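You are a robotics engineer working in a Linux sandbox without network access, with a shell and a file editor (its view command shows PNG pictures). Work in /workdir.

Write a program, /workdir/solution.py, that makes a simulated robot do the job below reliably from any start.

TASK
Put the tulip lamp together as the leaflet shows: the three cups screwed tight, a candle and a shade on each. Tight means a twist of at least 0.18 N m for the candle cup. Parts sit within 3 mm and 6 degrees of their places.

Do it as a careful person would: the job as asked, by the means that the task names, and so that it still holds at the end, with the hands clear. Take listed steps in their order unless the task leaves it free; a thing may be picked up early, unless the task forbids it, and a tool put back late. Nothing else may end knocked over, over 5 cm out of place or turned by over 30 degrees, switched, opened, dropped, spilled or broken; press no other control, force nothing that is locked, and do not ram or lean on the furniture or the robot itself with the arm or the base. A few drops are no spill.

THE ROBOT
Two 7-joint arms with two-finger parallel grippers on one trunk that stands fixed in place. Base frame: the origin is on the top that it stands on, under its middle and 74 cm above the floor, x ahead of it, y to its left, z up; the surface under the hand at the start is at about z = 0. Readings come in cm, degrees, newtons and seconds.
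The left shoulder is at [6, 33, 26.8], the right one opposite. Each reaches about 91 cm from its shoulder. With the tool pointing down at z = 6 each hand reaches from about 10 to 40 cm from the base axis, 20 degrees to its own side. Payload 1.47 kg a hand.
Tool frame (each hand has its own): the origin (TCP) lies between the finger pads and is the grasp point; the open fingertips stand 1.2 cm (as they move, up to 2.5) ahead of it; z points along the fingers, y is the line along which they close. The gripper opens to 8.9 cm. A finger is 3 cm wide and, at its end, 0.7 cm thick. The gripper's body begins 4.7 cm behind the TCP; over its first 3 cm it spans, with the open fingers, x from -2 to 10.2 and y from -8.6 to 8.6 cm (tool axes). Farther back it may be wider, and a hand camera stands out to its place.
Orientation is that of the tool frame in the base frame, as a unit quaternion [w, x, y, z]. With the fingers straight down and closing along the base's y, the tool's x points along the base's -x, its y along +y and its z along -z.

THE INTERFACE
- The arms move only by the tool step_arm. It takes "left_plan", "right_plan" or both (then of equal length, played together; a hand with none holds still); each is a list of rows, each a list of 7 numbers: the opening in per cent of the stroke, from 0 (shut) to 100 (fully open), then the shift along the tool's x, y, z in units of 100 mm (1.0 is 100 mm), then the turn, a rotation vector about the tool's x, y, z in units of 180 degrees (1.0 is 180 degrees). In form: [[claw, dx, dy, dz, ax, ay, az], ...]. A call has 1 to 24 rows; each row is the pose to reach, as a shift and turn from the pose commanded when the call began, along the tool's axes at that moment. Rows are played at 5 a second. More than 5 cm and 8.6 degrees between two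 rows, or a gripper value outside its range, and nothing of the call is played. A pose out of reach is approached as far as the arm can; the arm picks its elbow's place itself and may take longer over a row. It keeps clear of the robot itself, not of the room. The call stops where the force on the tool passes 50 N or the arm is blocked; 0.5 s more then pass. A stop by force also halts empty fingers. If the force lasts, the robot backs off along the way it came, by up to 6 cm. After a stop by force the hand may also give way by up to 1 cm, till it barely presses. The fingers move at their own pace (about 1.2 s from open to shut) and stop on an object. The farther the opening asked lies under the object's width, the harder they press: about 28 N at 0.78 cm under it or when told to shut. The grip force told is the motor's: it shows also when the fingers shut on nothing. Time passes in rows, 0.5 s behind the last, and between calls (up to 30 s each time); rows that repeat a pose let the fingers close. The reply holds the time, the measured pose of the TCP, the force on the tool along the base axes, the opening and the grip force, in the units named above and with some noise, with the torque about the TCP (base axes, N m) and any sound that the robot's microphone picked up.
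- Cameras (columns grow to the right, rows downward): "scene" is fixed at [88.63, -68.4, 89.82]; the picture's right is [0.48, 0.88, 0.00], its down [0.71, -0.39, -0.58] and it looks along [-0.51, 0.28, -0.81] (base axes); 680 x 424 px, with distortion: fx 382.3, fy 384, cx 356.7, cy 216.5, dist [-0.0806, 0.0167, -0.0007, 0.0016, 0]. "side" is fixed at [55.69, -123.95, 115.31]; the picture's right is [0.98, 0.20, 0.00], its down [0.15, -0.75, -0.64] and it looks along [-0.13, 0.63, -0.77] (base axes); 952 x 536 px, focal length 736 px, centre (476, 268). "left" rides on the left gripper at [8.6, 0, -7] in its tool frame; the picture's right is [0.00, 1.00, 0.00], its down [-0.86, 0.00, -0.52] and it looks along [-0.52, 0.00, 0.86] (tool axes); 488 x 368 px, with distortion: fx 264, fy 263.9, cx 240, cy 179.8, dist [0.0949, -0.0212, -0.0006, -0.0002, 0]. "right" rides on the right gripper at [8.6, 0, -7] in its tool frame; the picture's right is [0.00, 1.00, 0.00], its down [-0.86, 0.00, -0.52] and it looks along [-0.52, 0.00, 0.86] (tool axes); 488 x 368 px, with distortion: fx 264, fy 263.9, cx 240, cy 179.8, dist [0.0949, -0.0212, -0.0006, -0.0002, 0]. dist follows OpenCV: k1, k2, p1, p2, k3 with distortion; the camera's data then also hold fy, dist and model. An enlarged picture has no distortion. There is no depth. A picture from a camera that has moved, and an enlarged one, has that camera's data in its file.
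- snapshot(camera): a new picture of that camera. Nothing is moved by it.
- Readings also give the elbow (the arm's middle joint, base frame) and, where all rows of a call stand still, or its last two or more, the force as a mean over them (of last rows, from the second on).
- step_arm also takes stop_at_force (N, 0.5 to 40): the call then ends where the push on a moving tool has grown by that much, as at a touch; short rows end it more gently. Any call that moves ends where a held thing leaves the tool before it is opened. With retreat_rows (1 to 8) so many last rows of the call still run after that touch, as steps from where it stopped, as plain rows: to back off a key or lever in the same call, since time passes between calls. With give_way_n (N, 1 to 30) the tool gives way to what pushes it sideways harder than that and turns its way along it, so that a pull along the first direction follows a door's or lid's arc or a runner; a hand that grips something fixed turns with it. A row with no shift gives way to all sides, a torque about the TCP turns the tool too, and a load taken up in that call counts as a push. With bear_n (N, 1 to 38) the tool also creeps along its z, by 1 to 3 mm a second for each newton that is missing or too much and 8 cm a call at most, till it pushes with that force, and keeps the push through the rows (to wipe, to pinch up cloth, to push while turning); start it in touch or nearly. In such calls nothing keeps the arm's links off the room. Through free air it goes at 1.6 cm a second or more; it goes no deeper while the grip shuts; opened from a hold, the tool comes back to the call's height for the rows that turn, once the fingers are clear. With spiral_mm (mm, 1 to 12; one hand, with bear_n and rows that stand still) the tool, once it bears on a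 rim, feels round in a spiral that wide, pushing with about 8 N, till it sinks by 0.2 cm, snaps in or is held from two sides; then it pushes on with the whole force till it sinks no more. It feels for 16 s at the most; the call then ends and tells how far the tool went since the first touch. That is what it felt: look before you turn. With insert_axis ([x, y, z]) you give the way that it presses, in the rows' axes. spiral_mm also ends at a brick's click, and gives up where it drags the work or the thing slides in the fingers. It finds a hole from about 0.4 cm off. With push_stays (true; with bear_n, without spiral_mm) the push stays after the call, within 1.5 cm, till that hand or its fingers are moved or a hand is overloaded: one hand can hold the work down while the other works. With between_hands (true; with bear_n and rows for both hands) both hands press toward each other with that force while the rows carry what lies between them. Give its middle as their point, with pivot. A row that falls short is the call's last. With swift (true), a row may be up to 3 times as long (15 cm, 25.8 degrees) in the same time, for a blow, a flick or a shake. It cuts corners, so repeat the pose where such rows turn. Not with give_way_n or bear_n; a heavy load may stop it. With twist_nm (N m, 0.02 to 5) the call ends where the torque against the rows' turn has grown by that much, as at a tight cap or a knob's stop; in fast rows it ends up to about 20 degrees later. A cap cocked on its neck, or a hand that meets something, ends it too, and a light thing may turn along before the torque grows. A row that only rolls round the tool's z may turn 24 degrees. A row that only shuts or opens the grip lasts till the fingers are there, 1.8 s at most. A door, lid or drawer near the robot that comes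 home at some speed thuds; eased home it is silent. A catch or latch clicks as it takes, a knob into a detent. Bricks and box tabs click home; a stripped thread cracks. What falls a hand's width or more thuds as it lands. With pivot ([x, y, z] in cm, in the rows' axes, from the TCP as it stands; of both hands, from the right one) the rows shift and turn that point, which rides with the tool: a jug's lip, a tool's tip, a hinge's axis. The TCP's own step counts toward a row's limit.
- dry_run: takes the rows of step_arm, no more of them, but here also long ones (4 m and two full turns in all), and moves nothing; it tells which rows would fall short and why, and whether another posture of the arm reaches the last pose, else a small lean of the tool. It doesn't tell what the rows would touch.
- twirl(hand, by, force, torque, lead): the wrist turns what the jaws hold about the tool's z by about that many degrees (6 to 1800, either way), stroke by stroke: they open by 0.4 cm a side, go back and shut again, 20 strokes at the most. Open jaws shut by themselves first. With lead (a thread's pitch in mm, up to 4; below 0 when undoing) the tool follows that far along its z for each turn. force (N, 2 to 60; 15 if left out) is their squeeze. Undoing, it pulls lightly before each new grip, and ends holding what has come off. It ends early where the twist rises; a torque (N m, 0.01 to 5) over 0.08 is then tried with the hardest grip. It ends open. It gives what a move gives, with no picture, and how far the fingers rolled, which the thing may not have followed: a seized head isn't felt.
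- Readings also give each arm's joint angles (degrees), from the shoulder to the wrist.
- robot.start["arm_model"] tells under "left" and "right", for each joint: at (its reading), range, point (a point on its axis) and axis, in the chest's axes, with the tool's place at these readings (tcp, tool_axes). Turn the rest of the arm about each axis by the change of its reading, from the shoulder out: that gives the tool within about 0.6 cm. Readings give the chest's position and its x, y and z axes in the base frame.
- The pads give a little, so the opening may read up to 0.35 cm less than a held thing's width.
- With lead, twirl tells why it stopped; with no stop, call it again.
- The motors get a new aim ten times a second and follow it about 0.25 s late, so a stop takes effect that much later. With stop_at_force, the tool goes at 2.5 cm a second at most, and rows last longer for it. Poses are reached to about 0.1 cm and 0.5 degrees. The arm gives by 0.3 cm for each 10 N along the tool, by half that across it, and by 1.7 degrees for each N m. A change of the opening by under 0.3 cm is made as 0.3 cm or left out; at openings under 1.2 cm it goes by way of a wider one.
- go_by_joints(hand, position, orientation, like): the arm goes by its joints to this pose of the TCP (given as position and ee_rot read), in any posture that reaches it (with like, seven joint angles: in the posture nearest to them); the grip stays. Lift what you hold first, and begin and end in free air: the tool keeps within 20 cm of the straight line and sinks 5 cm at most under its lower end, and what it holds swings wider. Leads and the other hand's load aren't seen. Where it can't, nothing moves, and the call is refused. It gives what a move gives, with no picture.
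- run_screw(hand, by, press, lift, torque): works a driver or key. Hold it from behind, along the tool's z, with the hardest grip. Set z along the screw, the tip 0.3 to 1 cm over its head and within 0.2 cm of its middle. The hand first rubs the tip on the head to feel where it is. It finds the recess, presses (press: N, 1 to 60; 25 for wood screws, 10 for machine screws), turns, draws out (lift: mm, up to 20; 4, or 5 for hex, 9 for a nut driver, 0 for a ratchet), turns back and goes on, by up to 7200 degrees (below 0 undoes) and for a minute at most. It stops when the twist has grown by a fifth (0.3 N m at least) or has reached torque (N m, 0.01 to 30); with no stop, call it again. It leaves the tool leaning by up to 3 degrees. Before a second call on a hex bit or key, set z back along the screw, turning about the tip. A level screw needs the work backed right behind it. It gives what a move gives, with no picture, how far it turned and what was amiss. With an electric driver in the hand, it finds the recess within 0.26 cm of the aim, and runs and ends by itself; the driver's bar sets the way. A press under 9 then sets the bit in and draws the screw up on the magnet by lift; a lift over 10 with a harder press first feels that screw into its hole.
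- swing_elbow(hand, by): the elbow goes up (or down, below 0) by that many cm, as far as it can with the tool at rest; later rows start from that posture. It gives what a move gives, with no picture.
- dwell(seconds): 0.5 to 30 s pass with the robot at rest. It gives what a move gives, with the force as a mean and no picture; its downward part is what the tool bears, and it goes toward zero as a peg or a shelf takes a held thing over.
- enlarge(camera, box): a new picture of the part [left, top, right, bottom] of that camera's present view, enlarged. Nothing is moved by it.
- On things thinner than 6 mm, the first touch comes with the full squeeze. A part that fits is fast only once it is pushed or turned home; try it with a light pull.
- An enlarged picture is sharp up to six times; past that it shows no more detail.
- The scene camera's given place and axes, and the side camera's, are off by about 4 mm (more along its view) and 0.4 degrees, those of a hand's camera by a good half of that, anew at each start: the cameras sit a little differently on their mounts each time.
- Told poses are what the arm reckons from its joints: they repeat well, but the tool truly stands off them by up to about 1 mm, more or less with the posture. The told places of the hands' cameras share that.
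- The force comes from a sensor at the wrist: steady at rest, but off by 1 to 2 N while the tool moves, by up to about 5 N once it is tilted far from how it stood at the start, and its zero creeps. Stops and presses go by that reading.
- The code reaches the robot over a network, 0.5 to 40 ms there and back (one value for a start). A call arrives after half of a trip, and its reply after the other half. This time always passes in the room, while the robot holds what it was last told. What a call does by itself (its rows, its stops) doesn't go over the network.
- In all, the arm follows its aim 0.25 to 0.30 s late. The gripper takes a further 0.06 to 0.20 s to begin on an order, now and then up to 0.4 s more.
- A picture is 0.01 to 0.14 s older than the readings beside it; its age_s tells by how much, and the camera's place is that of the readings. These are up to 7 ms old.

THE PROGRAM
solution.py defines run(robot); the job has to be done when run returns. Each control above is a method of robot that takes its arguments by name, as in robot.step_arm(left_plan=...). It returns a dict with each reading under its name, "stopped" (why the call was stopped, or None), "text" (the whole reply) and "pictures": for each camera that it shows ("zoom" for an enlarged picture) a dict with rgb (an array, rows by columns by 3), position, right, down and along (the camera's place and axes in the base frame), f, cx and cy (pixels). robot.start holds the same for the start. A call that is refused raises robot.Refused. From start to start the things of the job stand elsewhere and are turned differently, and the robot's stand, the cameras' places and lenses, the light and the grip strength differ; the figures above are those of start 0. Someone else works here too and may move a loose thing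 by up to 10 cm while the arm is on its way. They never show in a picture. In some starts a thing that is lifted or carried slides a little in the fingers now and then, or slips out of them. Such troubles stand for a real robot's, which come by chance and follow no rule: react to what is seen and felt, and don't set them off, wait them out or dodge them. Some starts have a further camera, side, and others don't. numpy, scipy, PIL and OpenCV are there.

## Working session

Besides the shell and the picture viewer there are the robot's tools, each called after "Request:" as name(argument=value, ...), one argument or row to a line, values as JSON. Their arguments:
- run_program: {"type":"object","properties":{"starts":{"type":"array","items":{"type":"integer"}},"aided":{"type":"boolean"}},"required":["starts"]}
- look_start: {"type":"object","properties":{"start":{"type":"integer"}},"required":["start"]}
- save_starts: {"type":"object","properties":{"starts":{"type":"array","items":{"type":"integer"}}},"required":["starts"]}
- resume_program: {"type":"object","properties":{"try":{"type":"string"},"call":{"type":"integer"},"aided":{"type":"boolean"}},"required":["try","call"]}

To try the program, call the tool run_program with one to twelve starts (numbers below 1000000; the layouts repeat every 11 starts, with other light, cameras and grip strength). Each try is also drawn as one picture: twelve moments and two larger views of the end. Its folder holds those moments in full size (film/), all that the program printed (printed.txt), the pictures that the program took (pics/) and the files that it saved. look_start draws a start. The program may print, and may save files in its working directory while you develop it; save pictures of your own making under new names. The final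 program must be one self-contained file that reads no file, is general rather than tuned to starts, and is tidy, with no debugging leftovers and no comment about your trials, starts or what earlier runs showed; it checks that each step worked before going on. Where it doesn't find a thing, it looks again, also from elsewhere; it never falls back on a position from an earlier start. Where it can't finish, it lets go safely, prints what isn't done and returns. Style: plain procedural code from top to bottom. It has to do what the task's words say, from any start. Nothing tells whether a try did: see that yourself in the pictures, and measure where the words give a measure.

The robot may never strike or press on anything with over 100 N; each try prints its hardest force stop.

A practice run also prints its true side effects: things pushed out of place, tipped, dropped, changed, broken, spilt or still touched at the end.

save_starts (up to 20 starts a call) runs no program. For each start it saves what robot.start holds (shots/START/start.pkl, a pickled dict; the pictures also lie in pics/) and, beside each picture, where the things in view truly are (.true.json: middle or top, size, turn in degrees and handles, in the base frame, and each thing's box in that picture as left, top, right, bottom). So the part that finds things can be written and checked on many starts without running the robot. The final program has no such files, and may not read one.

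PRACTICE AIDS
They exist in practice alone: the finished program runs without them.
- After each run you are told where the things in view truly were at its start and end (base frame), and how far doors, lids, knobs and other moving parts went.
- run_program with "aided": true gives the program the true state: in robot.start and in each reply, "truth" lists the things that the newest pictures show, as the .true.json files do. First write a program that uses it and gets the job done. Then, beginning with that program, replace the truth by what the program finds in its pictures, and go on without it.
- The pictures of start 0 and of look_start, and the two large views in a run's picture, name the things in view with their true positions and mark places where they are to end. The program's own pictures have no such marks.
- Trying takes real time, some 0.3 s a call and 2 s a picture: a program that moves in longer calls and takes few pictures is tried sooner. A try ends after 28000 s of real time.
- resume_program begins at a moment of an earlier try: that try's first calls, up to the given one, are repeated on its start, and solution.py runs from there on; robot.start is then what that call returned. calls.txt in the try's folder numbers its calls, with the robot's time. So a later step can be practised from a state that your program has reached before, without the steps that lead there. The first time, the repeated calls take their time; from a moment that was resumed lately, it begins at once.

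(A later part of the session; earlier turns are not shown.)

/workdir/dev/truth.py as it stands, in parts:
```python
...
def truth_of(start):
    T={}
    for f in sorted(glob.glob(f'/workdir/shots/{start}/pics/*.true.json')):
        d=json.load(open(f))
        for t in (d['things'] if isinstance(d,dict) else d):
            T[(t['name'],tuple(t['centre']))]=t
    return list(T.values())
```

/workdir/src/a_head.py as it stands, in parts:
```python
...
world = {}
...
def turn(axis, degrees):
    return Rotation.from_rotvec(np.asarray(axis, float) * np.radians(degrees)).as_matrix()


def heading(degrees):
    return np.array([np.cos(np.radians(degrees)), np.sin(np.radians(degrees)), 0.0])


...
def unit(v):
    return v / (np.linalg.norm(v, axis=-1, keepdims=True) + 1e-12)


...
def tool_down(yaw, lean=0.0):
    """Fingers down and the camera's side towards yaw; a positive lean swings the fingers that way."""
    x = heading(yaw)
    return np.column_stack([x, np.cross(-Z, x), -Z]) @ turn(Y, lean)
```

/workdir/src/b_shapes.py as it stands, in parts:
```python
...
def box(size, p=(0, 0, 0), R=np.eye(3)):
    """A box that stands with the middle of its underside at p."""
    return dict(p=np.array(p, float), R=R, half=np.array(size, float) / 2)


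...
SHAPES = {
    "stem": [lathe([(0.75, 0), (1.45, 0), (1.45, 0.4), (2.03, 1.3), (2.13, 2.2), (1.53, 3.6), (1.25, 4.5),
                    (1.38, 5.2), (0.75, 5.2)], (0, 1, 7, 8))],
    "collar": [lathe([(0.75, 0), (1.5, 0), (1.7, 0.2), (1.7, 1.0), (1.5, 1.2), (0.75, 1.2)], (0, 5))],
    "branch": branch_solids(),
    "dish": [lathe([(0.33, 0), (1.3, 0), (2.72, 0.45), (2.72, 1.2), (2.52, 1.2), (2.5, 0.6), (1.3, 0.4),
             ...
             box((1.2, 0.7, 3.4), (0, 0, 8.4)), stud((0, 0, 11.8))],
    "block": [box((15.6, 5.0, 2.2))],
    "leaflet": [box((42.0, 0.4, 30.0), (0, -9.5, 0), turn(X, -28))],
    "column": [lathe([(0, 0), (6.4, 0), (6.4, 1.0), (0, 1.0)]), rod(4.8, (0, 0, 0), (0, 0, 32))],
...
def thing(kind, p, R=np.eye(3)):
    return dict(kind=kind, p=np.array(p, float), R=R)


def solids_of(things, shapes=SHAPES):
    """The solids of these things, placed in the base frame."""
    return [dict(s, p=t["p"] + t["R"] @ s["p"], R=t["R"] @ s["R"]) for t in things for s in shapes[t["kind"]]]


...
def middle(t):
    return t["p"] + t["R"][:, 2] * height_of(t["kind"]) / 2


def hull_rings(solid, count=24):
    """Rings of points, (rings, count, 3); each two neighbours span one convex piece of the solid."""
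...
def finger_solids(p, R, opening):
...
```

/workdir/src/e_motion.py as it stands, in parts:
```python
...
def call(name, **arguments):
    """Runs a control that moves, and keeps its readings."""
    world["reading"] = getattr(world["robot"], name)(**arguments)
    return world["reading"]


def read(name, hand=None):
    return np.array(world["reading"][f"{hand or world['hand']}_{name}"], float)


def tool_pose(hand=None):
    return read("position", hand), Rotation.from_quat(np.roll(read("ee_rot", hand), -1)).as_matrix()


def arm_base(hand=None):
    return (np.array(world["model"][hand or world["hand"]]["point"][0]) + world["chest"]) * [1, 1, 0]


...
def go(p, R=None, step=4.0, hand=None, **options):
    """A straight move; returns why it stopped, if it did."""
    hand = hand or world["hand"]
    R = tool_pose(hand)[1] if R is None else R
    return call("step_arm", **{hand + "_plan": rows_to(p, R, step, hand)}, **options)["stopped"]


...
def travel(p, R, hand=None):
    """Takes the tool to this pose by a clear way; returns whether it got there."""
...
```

View /workdir/pics/layouts.png

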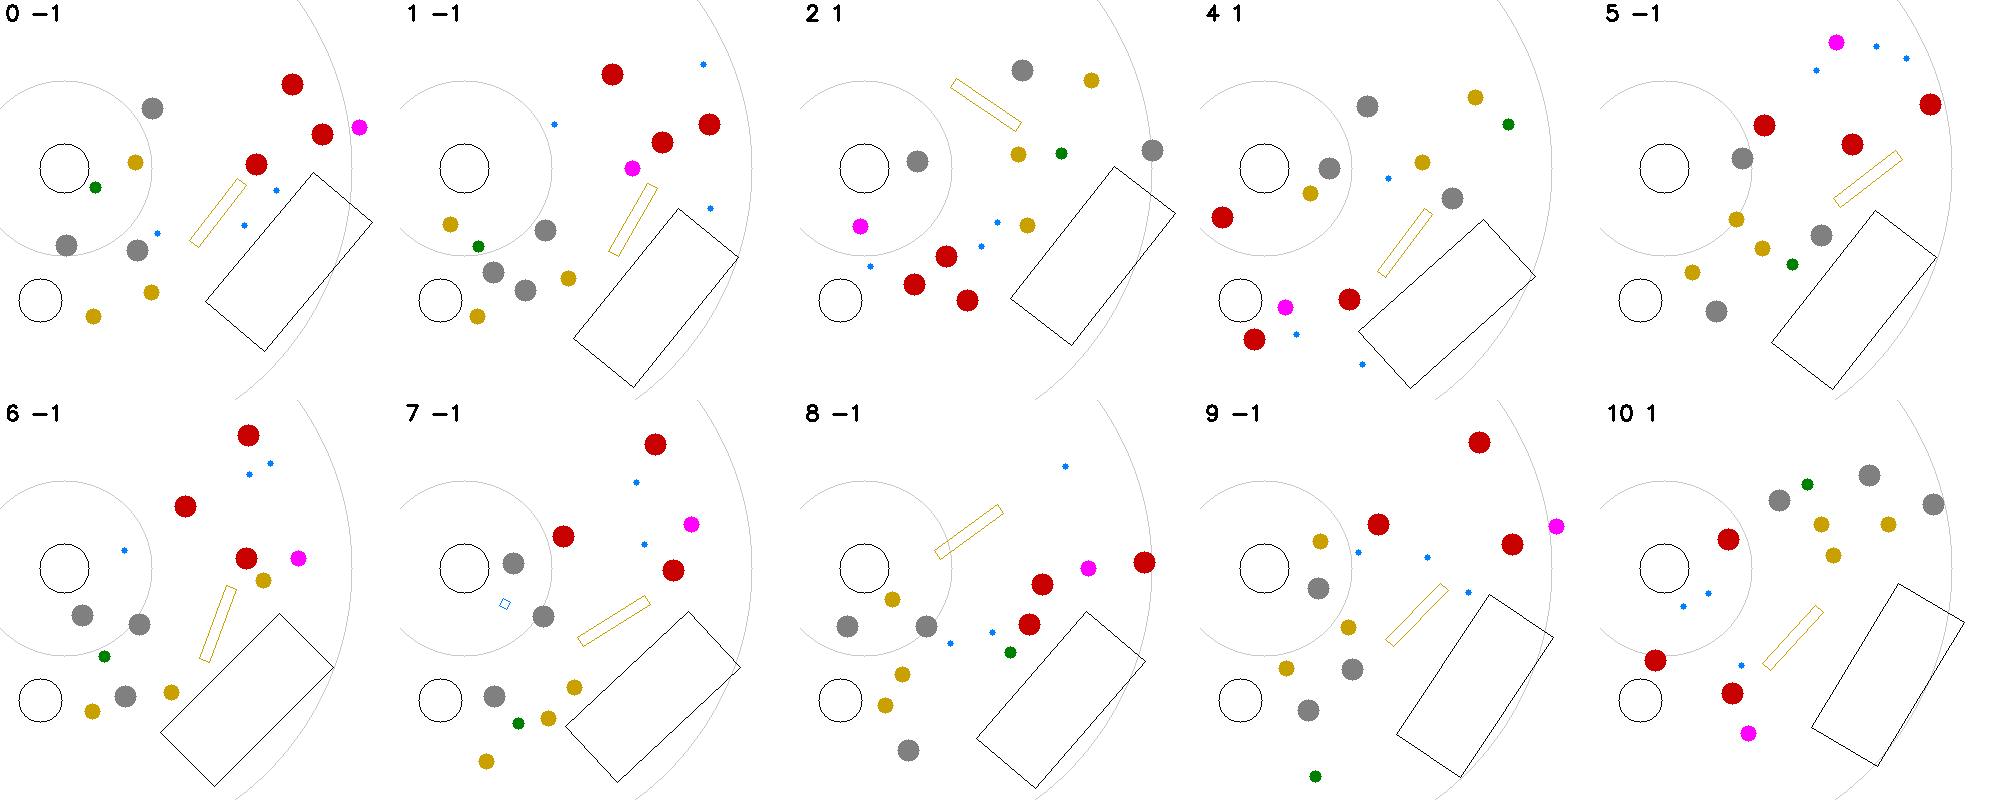

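```bash
cd /workdir; python - <<'E'
import json,cv2,numpy as np
d='runs/011_start7/pics/'
F=500;W,H=940,700
out=np.zeros((H,W,3),np.uint8)
for n in (31,32,33,34):
    c=json.load(open(d+f'{n:03d}_zoom.json')); im=cv2.imread(d+f'{n:03d}_zoom.png'); print(c['f'],c['cx'],c['cy'],im.shape)
    s=F/c['f']; M=np.array([[s,0,W/2-s*c['cx']],[0,s,H/2-s*c['cy']]])
    cv2.warpAffine(im,M,(W,H),dst=out,borderMode=cv2.BORDER_TRANSPARENT)
cv2.imwrite('pics/st.png',cv2.resize(out,None,fx=1.5,fy=1.5))
E
```

```text
508.5 439.1 333.5 (372, 488, 3)
508.4 34.3 333.5 (372, 488, 3)
505.5 437.8 56.8 (372, 488, 3)
505.1 35.8 56.9 (372, 488, 3)
```

View /workdir/pics/st.png

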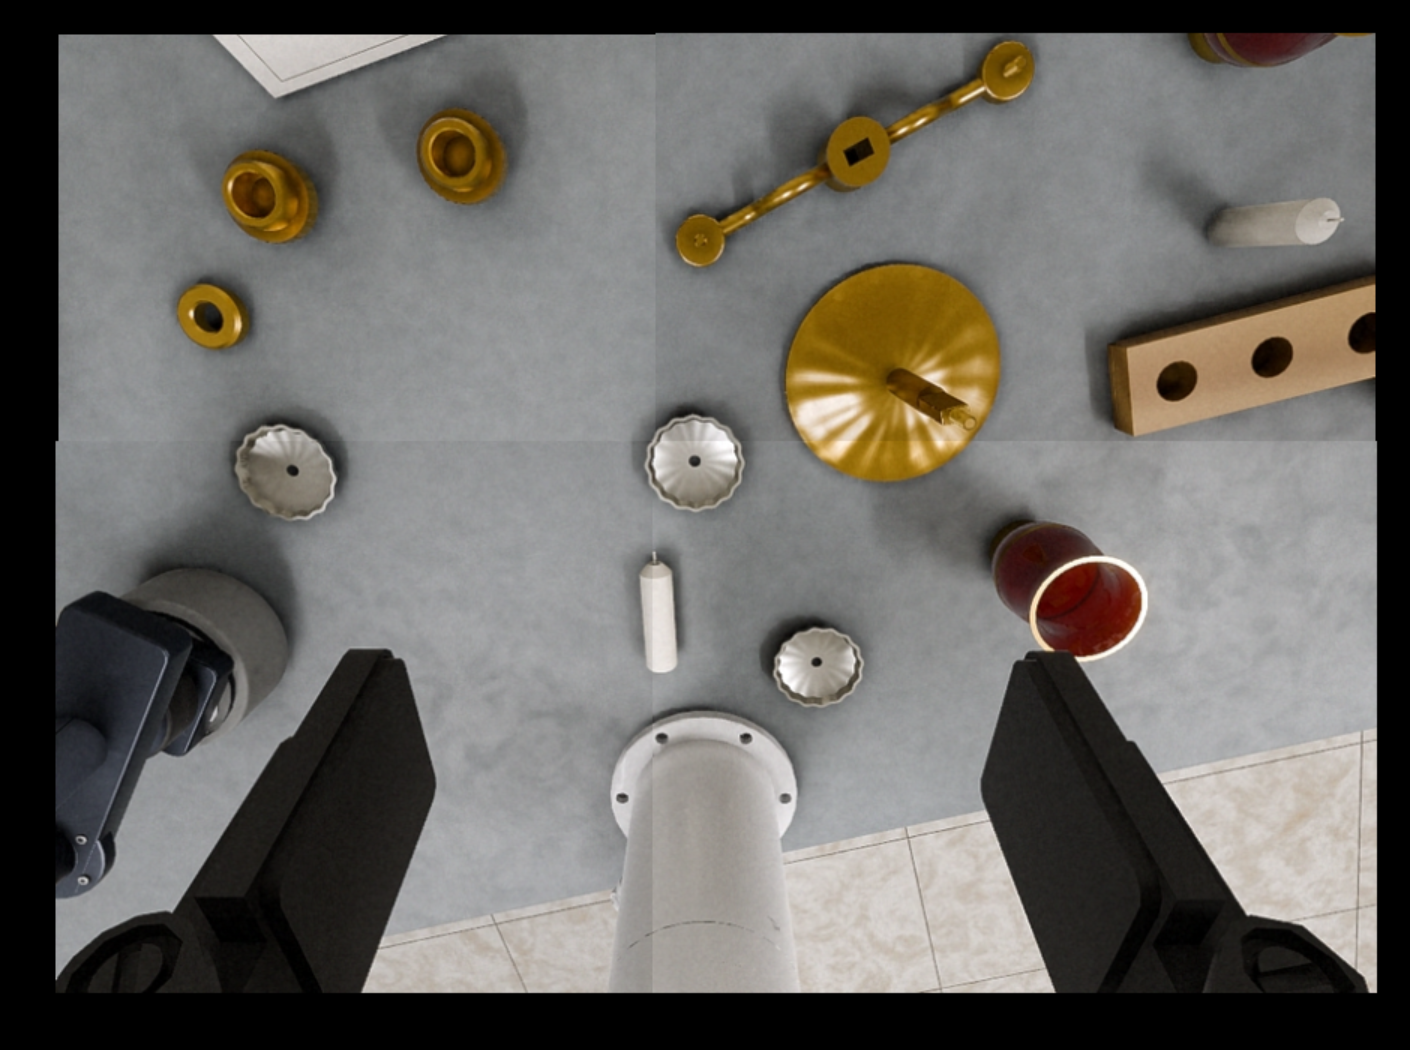

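```bash
cd /workdir; cat > src/c_pictures.py <<'E'
# ---------------------------------------------------------------- pictures

def view_of(shot, camera, screens):
    """A picture without distortion, with its camera's pose; screens are solids that hide part of it."""
    R = np.column_stack([shot["right"], shot["down"], shot["along"]])
    view = dict(rgb=shot["rgb"], f=shot["f"], centre=np.array([shot["cx"], shot["cy"]]), camera=camera,
                told=(np.array(shot["position"], float), R), screens=screens)
    view["inside"] = shot.get("inside", np.ones(shot["rgb"].shape[:2], bool))
    smooth = cv2.GaussianBlur(np.sqrt(shot["rgb"].astype(np.float32) + 12) * 22, (0, 0), 1.1)
    gx, gy = (cv2.Sobel(smooth, cv2.CV_32F, *order, scale=1 / 8) for order in ((1, 0), (0, 1)))
    view["tensor"] = np.dstack([(gx * gx).mean(2), (gx * gy).mean(2), (gy * gy).mean(2)])
    xx, xy, yy = cv2.split(view["tensor"])
    view["grain"] = max(0.6, 2.2 * float(np.sqrt(np.percentile((xx + yy)[view["inside"]], 20))))
    view["lines"] = np.dstack([xx - yy, 2 * xy]) / (xx + yy + (2 * view["grain"]) ** 2)[:, :, None]
    return mounted(view)


def mounted(view):
    """Corrects the told pose of a view by what has been measured of its camera's mount."""
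    (p, R), mount = view["told"], world["mount"].get(view["camera"], np.zeros(6))
    view.update(p=p + R @ mount[:3], R=R @ Rotation.from_rotvec(mount[3:]).as_matrix())
    return view


def project(view, points):
    local = (points - view["p"]) @ view["R"]
    return local[..., :2] / np.maximum(local[..., 2:], 0.5) * view["f"] + view["centre"]


def point_at(view, pixel, height):
    """The point at this height that shows at this pixel."""
    ray = view["R"] @ np.r_[(pixel - view["centre"]) / view["f"], 1]
    return view["p"] + ray * (height - view["p"][2]) / min(ray[2], -0.05)


def sample(image, pixels):
    """The image's values at these pixels; zero outside it."""
    column, row = np.moveaxis(np.round(pixels).astype(int), -1, 0)
    inside = (column >= 0) & (row >= 0) & (column < image.shape[1]) & (row < image.shape[0])
    values = image[row * inside, column * inside]
    return values * inside.reshape(inside.shape + (1,) * (image.ndim - 2))


def silhouette(view, solids):
    mask = np.zeros(view["rgb"].shape[:2], np.uint8)
    for solid in solids:
        rings = hull_rings(solid)
        if (((rings - view["p"]) @ view["R"][:, 2]) > 0.5).any():
            pixels = np.clip(project(view, rings), -8000, 8000).round().astype(np.int32)
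            for a, b in zip(pixels, pixels[1:]):
                cv2.fillConvexPoly(mask, cv2.convexHull(np.vstack([a, b])), 1)
    return mask > 0


def grown(mask, pixels):
    """The mask widened by so many pixels, or narrowed where that is negative."""
    disc = cv2.getStructuringElement(cv2.MORPH_ELLIPSE, (2 * abs(int(pixels)) + 1,) * 2)
    return (cv2.dilate if pixels > 0 else cv2.erode)(mask.astype(np.uint8), disc) > 0


def stitched(shots):
    """One picture from enlarged tiles of the same view."""
    f = max(shot["f"] for shot in shots)
    corners = np.array([(np.array(corner) - [s["cx"], s["cy"]]) * f / s["f"]
                        for s in shots for corner in ((0, 0), s["rgb"].shape[1::-1])])
    centre, size = -corners.min(0), tuple(np.ptp(corners, axis=0).astype(int))
    total = np.zeros((size[1], size[0], 4), np.float32)
    for s in shots:
        rows, columns = s["rgb"].shape[:2]
        weight = np.outer(np.bartlett(rows), np.bartlett(columns))[:, :, None] ** 2
        tile = (np.dstack([s["rgb"], np.ones((rows, columns))]) * weight).astype(np.float32)
        scale = f / s["f"]
        total += cv2.warpAffine(tile, np.c_[scale * np.eye(2), centre - scale * np.array([s["cx"], s["cy"]])], size)
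    rgb = (total[:, :, :3] / np.maximum(total[:, :, 3:], 1e-20)).clip(0, 255).astype(np.uint8)
    inside = cv2.erode((total[:, :, 3] > 0).astype(np.uint8), np.ones((9, 9)), borderValue=0) > 0
    return dict(shots[0], rgb=rgb, f=f, cx=centre[0], cy=centre[1], inside=inside)


# ---------------------------------------------------------------- fitting shapes to edges

def lathe_edges(solid, eye, spacing):
    profile = solid["profile"]
    runs = np.roll(profile, -1, 0) - profile
    normals = unit(runs[:, ::-1] * [1, -1])
    away, bearing = np.hypot(eye[0], eye[1]) + 1e-9, np.arctan2(eye[1], eye[0])
    pieces = []
    for i, (r, z) in enumerate(profile):
        if r > 0:
            around = np.linspace(0, 2 * np.pi, int(6.3 * r / spacing) + 3, endpoint=False)
            faces = normals[[i - 1, i]]
            facing = faces[:, :1] * (away * np.cos(around - bearing) - r) + faces[:, 1:] * (eye[2] - z) > 0
            around = around[facing.any(0) if i in solid["creases"] else facing[0] != facing[1]]
            cos, sin = np.cos(around), np.sin(around)
            pieces.append(np.column_stack([r * cos, r * sin, z + 0 * cos, -sin, cos, 0 * cos]))
        if normals[i, 0] > 0.01:
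            cosine = (r - normals[i, 1] * (eye[2] - z) / normals[i, 0]) / away
            count = int(np.linalg.norm(runs[i]) / spacing) + 1
            for side in (-1, 1) if abs(cosine) < 1 else ():
                around = bearing + side * np.arccos(cosine)
                plane = np.array([[np.cos(around), np.sin(around), 0], Z])
                points = (profile[i] + np.outer((np.arange(count) + 0.5) / count, runs[i])) @ plane
                pieces.append(np.hstack([points, np.tile(unit(runs[i]) @ plane, (count, 1))]))
    return np.vstack(pieces)


def box_edges(solid, eye, spacing):
    half, axes = solid["half"], np.eye(3)
    eye = eye - half[2] * Z
    pieces = [np.zeros((0, 6))]
    for i, j, k in ((0, 1, 2), (1, 2, 0), (2, 0, 1)):
        count = int(2 * half[i] / spacing) + 1
        line = np.outer((np.arange(count) + 0.5) / count * 2 - 1, half[i] * axes[i]) + half[2] * Z
        for a, b in ((-1, -1), (-1, 1), (1, -1), (1, 1)):
            if a * eye[j] > half[j] or b * eye[k] > half[k]:
                points = line + a * half[j] * axes[j] + b * half[k] * axes[k]
                pieces.append(np.hstack([points, np.tile(axes[i], (count, 1))]))
    return np.vstack(pieces)


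def hidden(points, eye, solids):
    """Which of the points lie behind or in the solids."""
    behind = np.zeros(len(points), bool)
    rays = unit(eye - points)
    lengths = np.linalg.norm(eye - points, axis=1)
    for solid in solids:
        half = solid["half"] - 0.02
        start, ray = (points - solid["p"]) @ solid["R"] - solid["half"][2] * Z, rays @ solid["R"] + 1e-9
        a, b = (-half - start) / ray, (half - start) / ray
        near, far = np.maximum(np.minimum(a, b).max(1), 0), np.minimum(np.maximum(a, b).min(1), lengths)
        through = np.flatnonzero((far > near) & ~behind)
        if "profile" in solid and len(through):
            steps = np.linspace(near[through], far[through], int(8 * half.max()) % 64 + 24)
            x, y, z = np.moveaxis(start[through] + steps[:, :, None] * ray[through], -1, 0)
            cells = np.stack([np.hypot(x, y) * 40, (z + solid["half"][2]) * 40 + 1], -1)
            through = through[sample(solid["section"], cells).any(0)]
        behind[through] = True
    return behind


def in_line(solids, eye, target, radius):
    """The solids that may stand between the eye and a ball."""
    if not solids:
        return []
    centres = np.array([s["p"] + s["R"][:, 2] * s["half"][2] for s in solids])
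    reach = np.linalg.norm([s["half"] for s in solids], axis=1) + radius
    line = eye - target
    nearest = target + np.outer(np.clip((centres - target) @ line / (line @ line), 0, 1), line)
    return [s for s, near in zip(solids, np.linalg.norm(centres - nearest, axis=1) < reach) if near]


def edges(view, things, others=()):
    """The things' edges that the view can show: points, their normals in the picture, and their share of all."""
    solids = solids_of(things)
    spacing = max(0.08, 3.0 * np.linalg.norm(things[0]["p"] - view["p"]) / view["f"])
    pieces = []
    for s in solids:
        local = (lathe_edges if "profile" in s else box_edges)(s, (view["p"] - s["p"]) @ s["R"], spacing)
        pieces.append(np.hstack([local[:, :3] @ s["R"].T + s["p"], local[:, 3:] @ s["R"].T]))
    found = np.vstack(pieces)
    found = found[~hidden(found[:, :3], view["p"], solids)]
    whole = max(len(found), 1)
    found = found[sample(view["inside"], project(view, found[:, :3])) & ((found[:, :3] - view["p"]) @ view["R"][:, 2] > 2)]
    if len(found):
        centre = found[:, :3].mean(0)
        radius = np.linalg.norm(found[:, :3] - centre, axis=1).max()
        screens = in_line(view["screens"] + solids_of(others), view["p"], centre, radius)
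        found = found[~hidden(found[:, :3], view["p"], screens)]
    points = found[:, :3]
    along = unit(project(view, points + 0.01 * found[:, 3:]) - project(view, points))
    return points, along[:, ::-1] * [-1, 1], len(found) / whole


def agreement(view, pixels, normals):
    """From -1 to 1: how well the picture shows edges with these normals at these pixels."""
    doubled = np.column_stack([normals[:, 0] ** 2 - normals[:, 1] ** 2, 2 * normals[:, 0] * normals[:, 1]])
    return (sample(view["lines"], pixels) * doubled).sum(-1)


def moved(things, twist, pivot):
    """The things after a shift twist[:3] and a turn twist[3:] (radians) about the pivot."""
    R = Rotation.from_rotvec(twist[3:]).as_matrix()
    return [dict(t, p=pivot + twist[:3] + R @ (t["p"] - pivot), R=R @ t["R"]) for t in things]


def level_twists(reach, step, turns=(0,)):
    """A grid of moves over the table."""
    shifts = np.arange(-round(reach / step), round(reach / step) + 1) * step
    return np.array([(x, y, 0, 0, 0, np.radians(a)) for x in shifts for y in shifts for a in turns])


def search(views, things, twists, others=(), pivot=None):
    """The things after that one of the twists which lays their edges best on the pictures."""
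    pivot = middle(things[0]) if pivot is None else pivot
    turns = Rotation.from_rotvec(twists[:, 3:]).as_matrix().transpose(0, 2, 1)
    scores = -1e-3 * np.linalg.norm(twists, axis=1)
    for view in views:
        points, normals, _ = edges(view, things, others)
        every = len(points) // 200 + 1
        placed = (points[::every] - pivot) @ turns + pivot + twists[:, None, :3]
        scores += every * agreement(view, project(view, placed), normals[::every]).sum(1)
    return moved(things, twists[scores.argmax()], pivot)


def edge_offsets(view, points, normals, reach):
    """How far, in pixels along its normal, the picture's edge lies from each point, and a weight for that."""
    steps = np.linspace(-reach, reach, int(4 * reach) + 1)
    at = (project(view, points)[:, None] + steps[:, None] * normals[:, None]).astype(np.float32)
    xx, xy, yy = np.moveaxis(cv2.remap(view["tensor"], at, None, cv2.INTER_LINEAR), -1, 0)
    across = normals[:, :1] ** 2 * xx + 2 * normals[:, :1] * normals[:, 1:] * xy + normals[:, 1:] ** 2 * yy
    strength = np.sqrt(np.maximum(across, 0))
    before, here, after = strength[:, :-2], strength[:, 1:-1], strength[:, 2:]
    straight = (across / (xx + yy + 1e-6))[:, 1:-1] ** 4
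    worth = ((here >= before) & (here > after)) * straight * here ** 2 / (here ** 2 + (4 * view["grain"]) ** 2)
    worth = worth * np.exp(-2 * (steps[1:-1] / reach) ** 2)
    best = np.arange(len(points)), worth.argmax(1)
    fine = (after - before)[best] / np.maximum((2 * here - before - after)[best], 1e-6) / 2
    return steps[1:-1][best[1]] + fine.clip(-0.5, 0.5) * (steps[1] - steps[0]), worth[best]


def edge_equations(view, things, others, reach):
    """Weighted equations g @ (shift of the point) = offset that would bring the edges onto the picture's."""
    points, normals, _ = edges(view, things, others)
    if len(points) == 0:
        return points, points, np.zeros(0)
    depth = (points - view["p"]) @ view["R"][:, 2]
    offsets, weights = edge_offsets(view, points, normals, max(2.5, reach * view["f"] / np.median(depth)))
    g = np.einsum("nkc,nc->nk", project(view, points[:, None] + 0.01 * np.eye(3)) - project(view, points)[:, None], normals) / 0.01
    scale = np.sqrt(weights) / (1.0 + 0.05 * view["f"] / depth)
    return points, g * scale[:, None], offsets * scale


def freedom(shifts=(), turns=()):
    """The ways in which a fit may move a thing: shifts in cm and turns in degrees, each as far as is likely."""
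    return np.array([np.r_[s, 0, 0, 0] for s in shifts] + [np.r_[0, 0, 0, np.radians(t)] for t in turns])


def refine(views, things, ways, others=(), pivot=None, reaches=(0.25, 0.15, 0.1, 0.08)):
    """The things, moved in the given ways till their edges lie on those in the pictures."""
    pivot = middle(things[0]) if pivot is None else pivot
    amounts = np.zeros(len(ways))
    for reach in reaches:
        twist = amounts @ ways
        rows, offsets = [np.eye(len(ways))], [-amounts]
        for view in views:
            points, g, offset = edge_equations(view, moved(things, twist, pivot), others, reach)
            rows.append(np.hstack([g, np.cross(points - pivot - twist[:3], g)]) @ ways.T)
            offsets.append(offset)
        amounts = amounts + np.linalg.lstsq(np.vstack(rows), np.concatenate(offsets), rcond=None)[0]
    return moved(things, amounts @ ways, pivot)


def edge_match(view, things, others=()):
    """How well the picture shows the things' edges (0 to 1), and what share of them is in view."""
    points, normals, share = edges(view, things, others)
    if len(points) < 8:
        return 0.0, 0.0
    slack = 0.5 + 0.04 * view["f"] / np.linalg.norm(things[0]["p"] - view["p"])
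    pixels = project(view, points) + np.array([-slack, 0, slack])[:, None, None] * normals
    return float(agreement(view, pixels, normals).max(0).mean()), share
E
cat > dev/lib.py <<'E'
import sys,json,glob,os,pickle,time
import numpy as np, cv2
def load(parts='abcde'):
    ns={}
    for f in sorted(glob.glob('/workdir/src/*.py')):
        if os.path.basename(f)[0] in parts: exec(compile(open(f).read(),f,'exec'),ns)
    return ns
NS=load('abcdefgh'); globals().update({k:v for k,v in NS.items() if not k.startswith('__')})
world.update(mount={},fixtures=[thing('trunk',[0,0,0]),thing('column',[6,33,0]),thing('column',[6,-33,0])],furniture=[],lamp=[],loose=[],held=None,wall=None)
RM=np.array([[0,1,0],[-0.855,0,-0.518],[-0.518,0,0.855]]).T
def shot_of(f):
    c=json.load(open(f[:-4]+'.json')); c['rgb']=cv2.imread(f)[:,:,::-1].copy(); return c
def tool_of(c):
    R=np.column_stack([c['right'],c['down'],c['along']])@RM.T
    return np.array(c['position'])-R@[8.6,0,-7],R
def survey_views(run):
    fs=sorted(glob.glob(f'{run}/pics/*_zoom.png')); out=[]
    for i in range(0,len(fs),4):
        s=stitched([shot_of(f) for f in fs[i:i+4]])
        if out and np.allclose(s['position'],out[-1]['told'][0],atol=.1): continue
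        out.append(view_of(s,'hand',finger_solids(*tool_of(s),8.89)))
    return out
KIND={'red stem':'stem','brass collar':'collar','brass branch':'branch','drip dish':'dish','white candle':'candle','tulip shade':'shade','candle cup':'cup','candle block':'block','lamp leaflet':'leaflet','lamp foot':'foot'}
def truth_things(run):
    out=[]
    for t in json.load(open(run+'/truth.json')):
        k=KIND[t['name']]; R=turn(Z,t['yaw']); p=np.array(t['centre'])*[1,1,0]
        out.append(dict(thing(k,p,R),tilt=t['tilt'],raw=t))
    return out
def draw(view,things,others=(),scale=1,img=None,col=(0,255,0)):
    im=cv2.resize(view['rgb'][:,:,::-1],None,fx=scale,fy=scale,interpolation=cv2.INTER_CUBIC) if img is None else img
    for t in things:
        P,N,sh=edges(view,[t],[o for o in list(things)+list(others) if o is not t])
        for u,v in (project(view,P)+.5)*scale-.5: cv2.circle(im,(int(round(u)),int(round(v))),0 if scale<2 else 1,col,-1)
    return im
E
python - <<'E'
import sys; sys.path.insert(0,'dev')
from lib import *
t=time.time(); V=survey_views('runs/011_start0'); print(time.time()-t,[round(v['grain'],2) for v in V])
T=truth_things('runs/011_start0')
F=[]
for x in T:
    t=time.time()
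    oth=[o for o in T if o is not x]
    f=refine(V,[x],freedom([X,Y],[Z*10]),oth,reaches=(.4,.3,.2,.1))[0]; F.append(f)
    print(x['kind'],(f['p']-x['p']).round(2),[tuple(np.round(edge_match(v,[f],oth),2).tolist()) for v in V],'%.2f'%(time.time()-t))
cv2.imwrite('pics/e.png',np.hstack([draw(V[i],F) for i in (1,3)]))
E
```

```text
1.1442394256591797 [0.78, 0.67, 0.91, 0.92, 0.8, 0.89]
stem [0.23 0.1  0.  ] [(0.9, 1.0), (0.87, 1.0), (0.0, 0.0), (0.0, 0.0), (0.0, 0.0), (0.0, 0.0)] 0.05
collar [ 0.   -0.03  0.  ] [(0.0, 0.0), (0.0, 0.0), (0.57, 1.0), (0.68, 1.0), (0.0, 0.0), (0.68, 1.0)] 0.03
branch [0.13 0.09 0.  ] [(0.0, 0.0), (0.63, 1.0), (0.7, 1.0), (0.79, 1.0), (0.0, 0.0), (0.66, 0.74)] 0.23
dish [0.15 0.02 0.  ] [(0.0, 0.0), (0.0, 0.0), (0.89, 1.0), (0.7, 0.8), (0.0, 0.0), (0.69, 0.29)] 0.03
candle [0.16 0.15 0.  ] [(0.0, 0.0), (0.0, 0.0), (0.82, 1.0), (0.96, 1.0), (0.59, 1.0), (0.76, 1.0)] 0.03
shade [0.17 0.05 0.  ] [(0.93, 1.0), (0.92, 1.0), (0.0, 0.0), (0.0, 0.0), (0.0, 0.0), (0.0, 0.0)] 0.06
dish [0.12 0.13 0.  ] [(0.0, 0.0), (0.0, 0.0), (0.63, 0.41), (0.87, 1.0), (0.71, 1.0), (0.81, 1.0)] 0.05
candle [0.26 0.12 0.  ] [(0.0, 0.0), (0.96, 1.0), (0.9, 0.48), (0.0, 0.0), (0.78, 0.79), (0.0, 0.0)] 0.03
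shade [0.1  0.09 0.  ] [(0.85, 0.39), (0.85, 0.94), (0.92, 0.43), (0.93, 0.6), (0.0, 0.0), (0.0, 0.0)] 0.07
dish [0.15 0.13 0.  ] [(0.0, 0.0), (0.0, 0.0), (0.6, 1.0), (0.76, 1.0), (0.59, 0.77), (0.8, 1.0)] 0.04
candle [0.29 0.13 0.  ] [(0.0, 0.0), (0.94, 1.0), (0.0, 0.0), (0.0, 0.0), (0.0, 0.0), (0.0, 0.0)] 0.03
shade [0.12 0.04 0.  ] [(0.95, 1.0), (0.87, 0.7), (0.0, 0.0), (0.0, 0.0), (0.0, 0.0), (0.0, 0.0)] 0.05
cup [ 0.2  -0.03  0.  ] [(0.0, 0.0), (0.0, 0.0), (0.93, 1.0), (0.82, 1.0), (0.0, 0.0), (0.52, 0.57)] 0.04
cup [0.13 0.15 0.  ] [(0.0, 0.0), (0.0, 0.0), (0.65, 1.0), (0.86, 1.0), (0.88, 1.0), (0.92, 1.0)] 0.07
cup [0.18 0.16 0.  ] [(0.0, 0.0), (0.0, 0.0), (0.0, 0.0), (0.77, 1.0), (0.88, 1.0), (0.93, 1.0)] 0.06
block [0.14 0.12 0.  ] [(0.94, 0.75), (0.53, 0.35), (0.88, 0.63), (0.79, 0.77), (0.0, 0.0), (0.98, 0.32)] 0.04
leaflet [0.29 0.2  0.  ] [(0.88, 0.18), (0.57, 0.51), (0.0, 0.0), (0.0, 0.0), (0.88, 0.3), (0.91, 0.09)] 0.05
foot [0.18 0.17 0.  ] [(0.0, 0.0), (0.95, 0.22), (0.77, 1.0), (0.87, 1.0), (0.94, 0.06), (0.77, 0.83)] 0.09
```

View /workdir/pics/e.png

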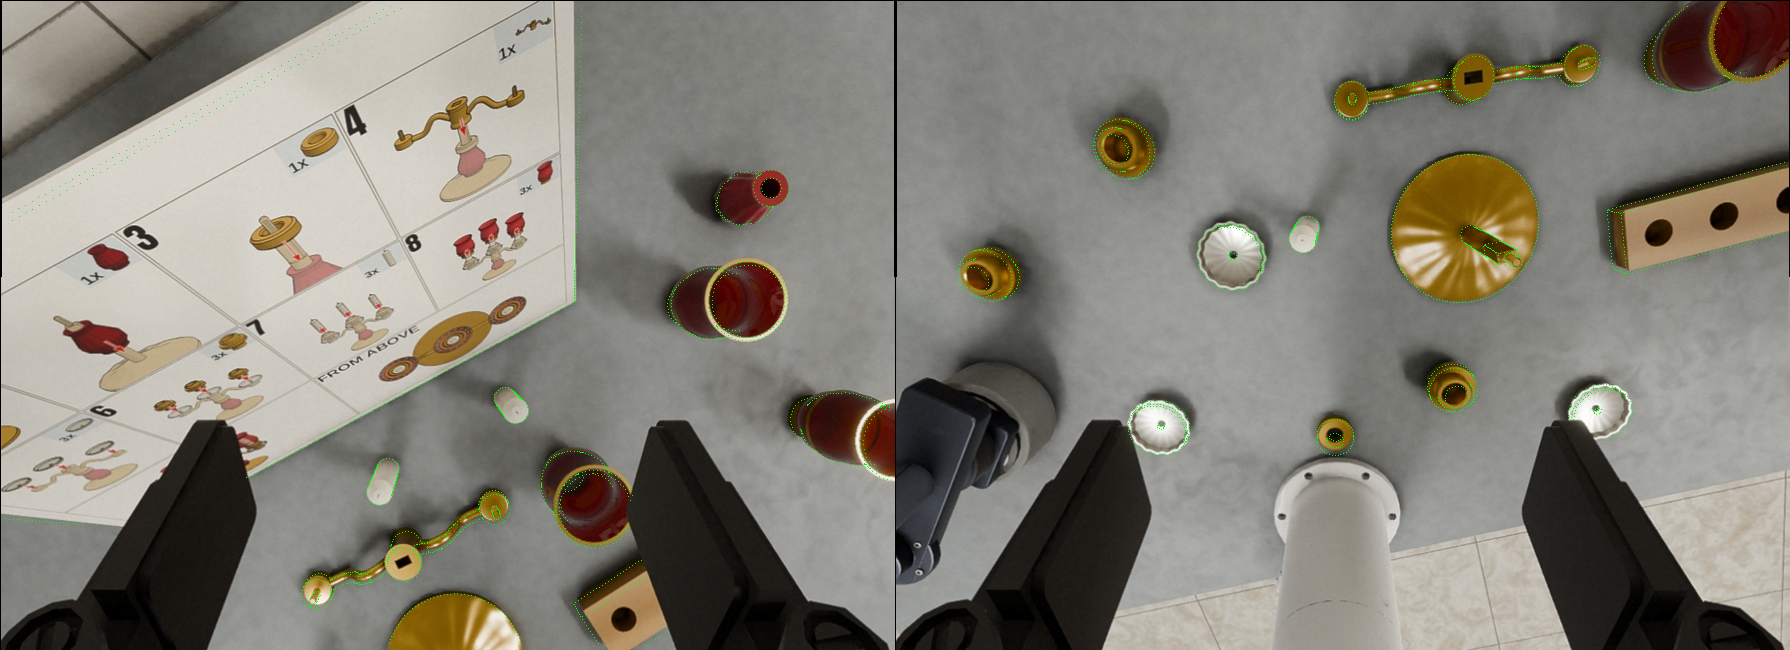

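```bash
cd /workdir; python - <<'E'
import sys; sys.path.insert(0,'dev')
from lib import *
D=[]
for s in (0,4,7):
    r=f'runs/011_start{s}'; D.append((survey_views(r),[t for t in truth_things(r) if t['kind']=='leaflet'][0]))
best=[]
for tilt in np.arange(26,35,1.):
  for L in np.arange(29.4,31.6,.3):
    SHAPES['leaflet']=[box((42.0,0.3,L),(0,-9.5,0),turn(X,-tilt))]
    sc=0;dp=[]
    for V,t in D:
        f=refine(V,[t],freedom([X,Y],[Z*2]),reaches=(.6,.3,.2))[0]; dp.append(((f['p']-t['p'])@t['R'])[:2].round(2))
        sc+=sum(np.prod(edge_match(v,[f])) for v in V)
    best.append((round(sc,2),tilt,round(L,1),dp))
for b in sorted(best,key=lambda b:-b[0])[:4]: print(b)
# coverage
def cam(p,R):
    return dict(p=p+R@[8.6,0,-7],R=R@RM,f=264,centre=np.array([240,180]),screens=finger_solids(p,R,8.89))
g=np.array([(x,y,2) for y in range(85,-36,-2) for x in range(-20,96,2)],float)
fx=solids_of(world['fixtures'])
tiles=[]
for poses in ([(22,58,34,35),(-12,56,34,30),(25,27,34,12),(-30,27,34,12),(-65,46,34,25),(-80,26,34,12)],
              [(30,52,35,25),(2,58,35,25),(10,27,35,10),(-28,44,35,15),(-50,26,35,10),(-72,44,35,22),(-100,24,35,15)]):
    cnt=np.zeros(len(g))
    for b,r,z,l in poses:
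        v=cam(np.array([6,33,z])+r*heading(b),tool_down(b,l)); px=project(v,g)
        ok=(px[:,0]>25)&(px[:,0]<463)&(px[:,1]>22)&(px[:,1]<345)&~hidden(g,v['p'],v['screens']+fx)
        cnt+=ok
    im=cv2.applyColorMap((np.minimum(cnt,4)*60).astype(np.uint8).reshape(61,58),cv2.COLORMAP_VIRIDIS); im=cv2.resize(im,None,fx=8,fy=8,interpolation=0)
    from truth import truth_of
    for s in [0,1,2,4,5,6,7,8,9,10]:
        sg=1 if s in(2,4,10) else -1
        for t in truth_of(s):
            if 'leaf' not in t['name']: cv2.circle(im,(int((t['centre'][0]+21)*4),int((86-t['centre'][1]*sg)*4)),3,(0,0,255),-1)
    tiles.append(im)
cv2.imwrite('pics/e.png',np.hstack(tiles))
E
```

```text
(np.float64(3.22), np.float64(30.0), np.float64(30.3), [array([0.12, 0.17]), array([0.02, 0.09]), array([0.23, 0.17])])
(np.float64(3.17), np.float64(31.0), np.float64(30.0), [array([0.23, 0.17]), array([0.03, 0.07]), array([0.24, 0.18])])
(np.float64(3.15), np.float64(30.0), np.float64(30.0), [array([0.15, 0.26]), array([0.02, 0.1 ]), array([0.22, 0.22])])
(np.float64(3.13), np.float64(29.0), np.float64(30.3), [array([0.08, 0.31]), array([0.01, 0.1 ]), array([0.21, 0.22])])
```

View /workdir/pics/e.png

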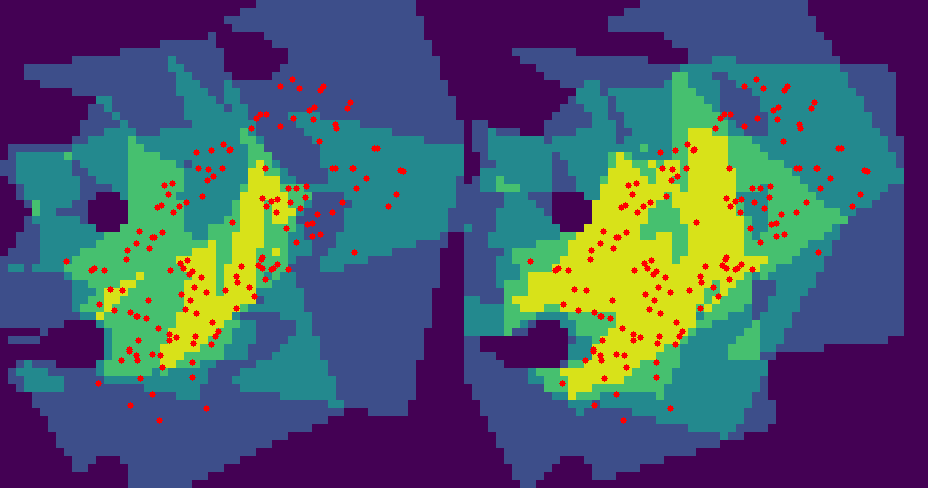

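```bash
cd /workdir; python - <<'E'
s=open('src/b_shapes.py').read()
s=s.replace('box((15.6, 5.0, 2.2))','box((15.0, 5.0, 2.1))').replace('box((42.0, 0.4, 30.0), (0, -9.5, 0), turn(X, -28))','box((42.0, 0.3, 30.3), (0, -9.4, 0), turn(X, -30))')
open('src/b_shapes.py','w').write(s)
E
cat > dev/t_survey.py <<'E'


def polar_pose(hand, bearing, reach, height, lean):
    bearing *= 1 if hand == "left" else -1
    return arm_base(hand) + reach * heading(bearing) + height * Z, tool_down(bearing, lean)
def run(robot):
    import json
    start = robot.start
    world.update(robot=robot, reading=start, model=start["arm_model"], chest=np.array(start["chest position"]),
                 claw=dict(left=100.0, right=100.0), held=None, wall=None, furniture=[], lamp=[], loose=[])
    hand = world["hand"] = "left" if start["left_position"][1] + start["right_position"][1] > 0 else "right"
    idle = "left" if hand == "right" else "right"
    world["fixtures"] = [thing("trunk", [0, 0, 0])] + [thing("column", arm_base(h)) for h in ("left", "right")]
    truth = {}; log = []
    def keep(r):
        t = r.get("truth") or []
        for x in (t["things"] if isinstance(t, dict) else t): truth[str((x["name"], x["centre"]))] = x
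    def wide(cam):
        H, W = start["pictures"][cam]["rgb"].shape[:2]
        for a, b in ((0, 0), (.46, 0), (0, .46), (.46, .46)):
            keep(robot.enlarge(camera=cam, box=[int(a * W), int(b * H), int((a + .54) * W), int((b + .54) * H)]))
        log.append(dict(camera=cam, reading={k: v for k, v in world["reading"].items() if k.startswith(("left", "right"))}))
    for h in (idle, hand):
        p, R = tool_pose(h); go(p * [1, 1, 0] + 37 * Z, R, hand=h)
    for h in (idle, hand):
        if not travel(*polar_pose(h, 0, 17, 42, 8), hand=h): print("park failed", h)
    call("dwell", seconds=0.5)
    for c in (idle, hand, "scene"): wide(c)
    for v in [(30,52,35,25),(2,58,35,25),(-28,44,35,15),(-72,44,35,22),(-90,24,35,15),(-45,26,35,10),(10,27,35,10)]:
        if not travel(*polar_pose(hand, *v)): print(v, "failed"); continue
        call("dwell", seconds=0.5)
        wide(hand)
    json.dump(list(truth.values()), open("truth.json", "w"))
    json.dump(dict(log=log, model=start["arm_model"], chest=start["chest position"]), open("log.json", "w"))
E
cat src/a_head.py src/b_shapes.py src/e_motion.py dev/t_survey.py > solution.py
```

```text
(no output)
```

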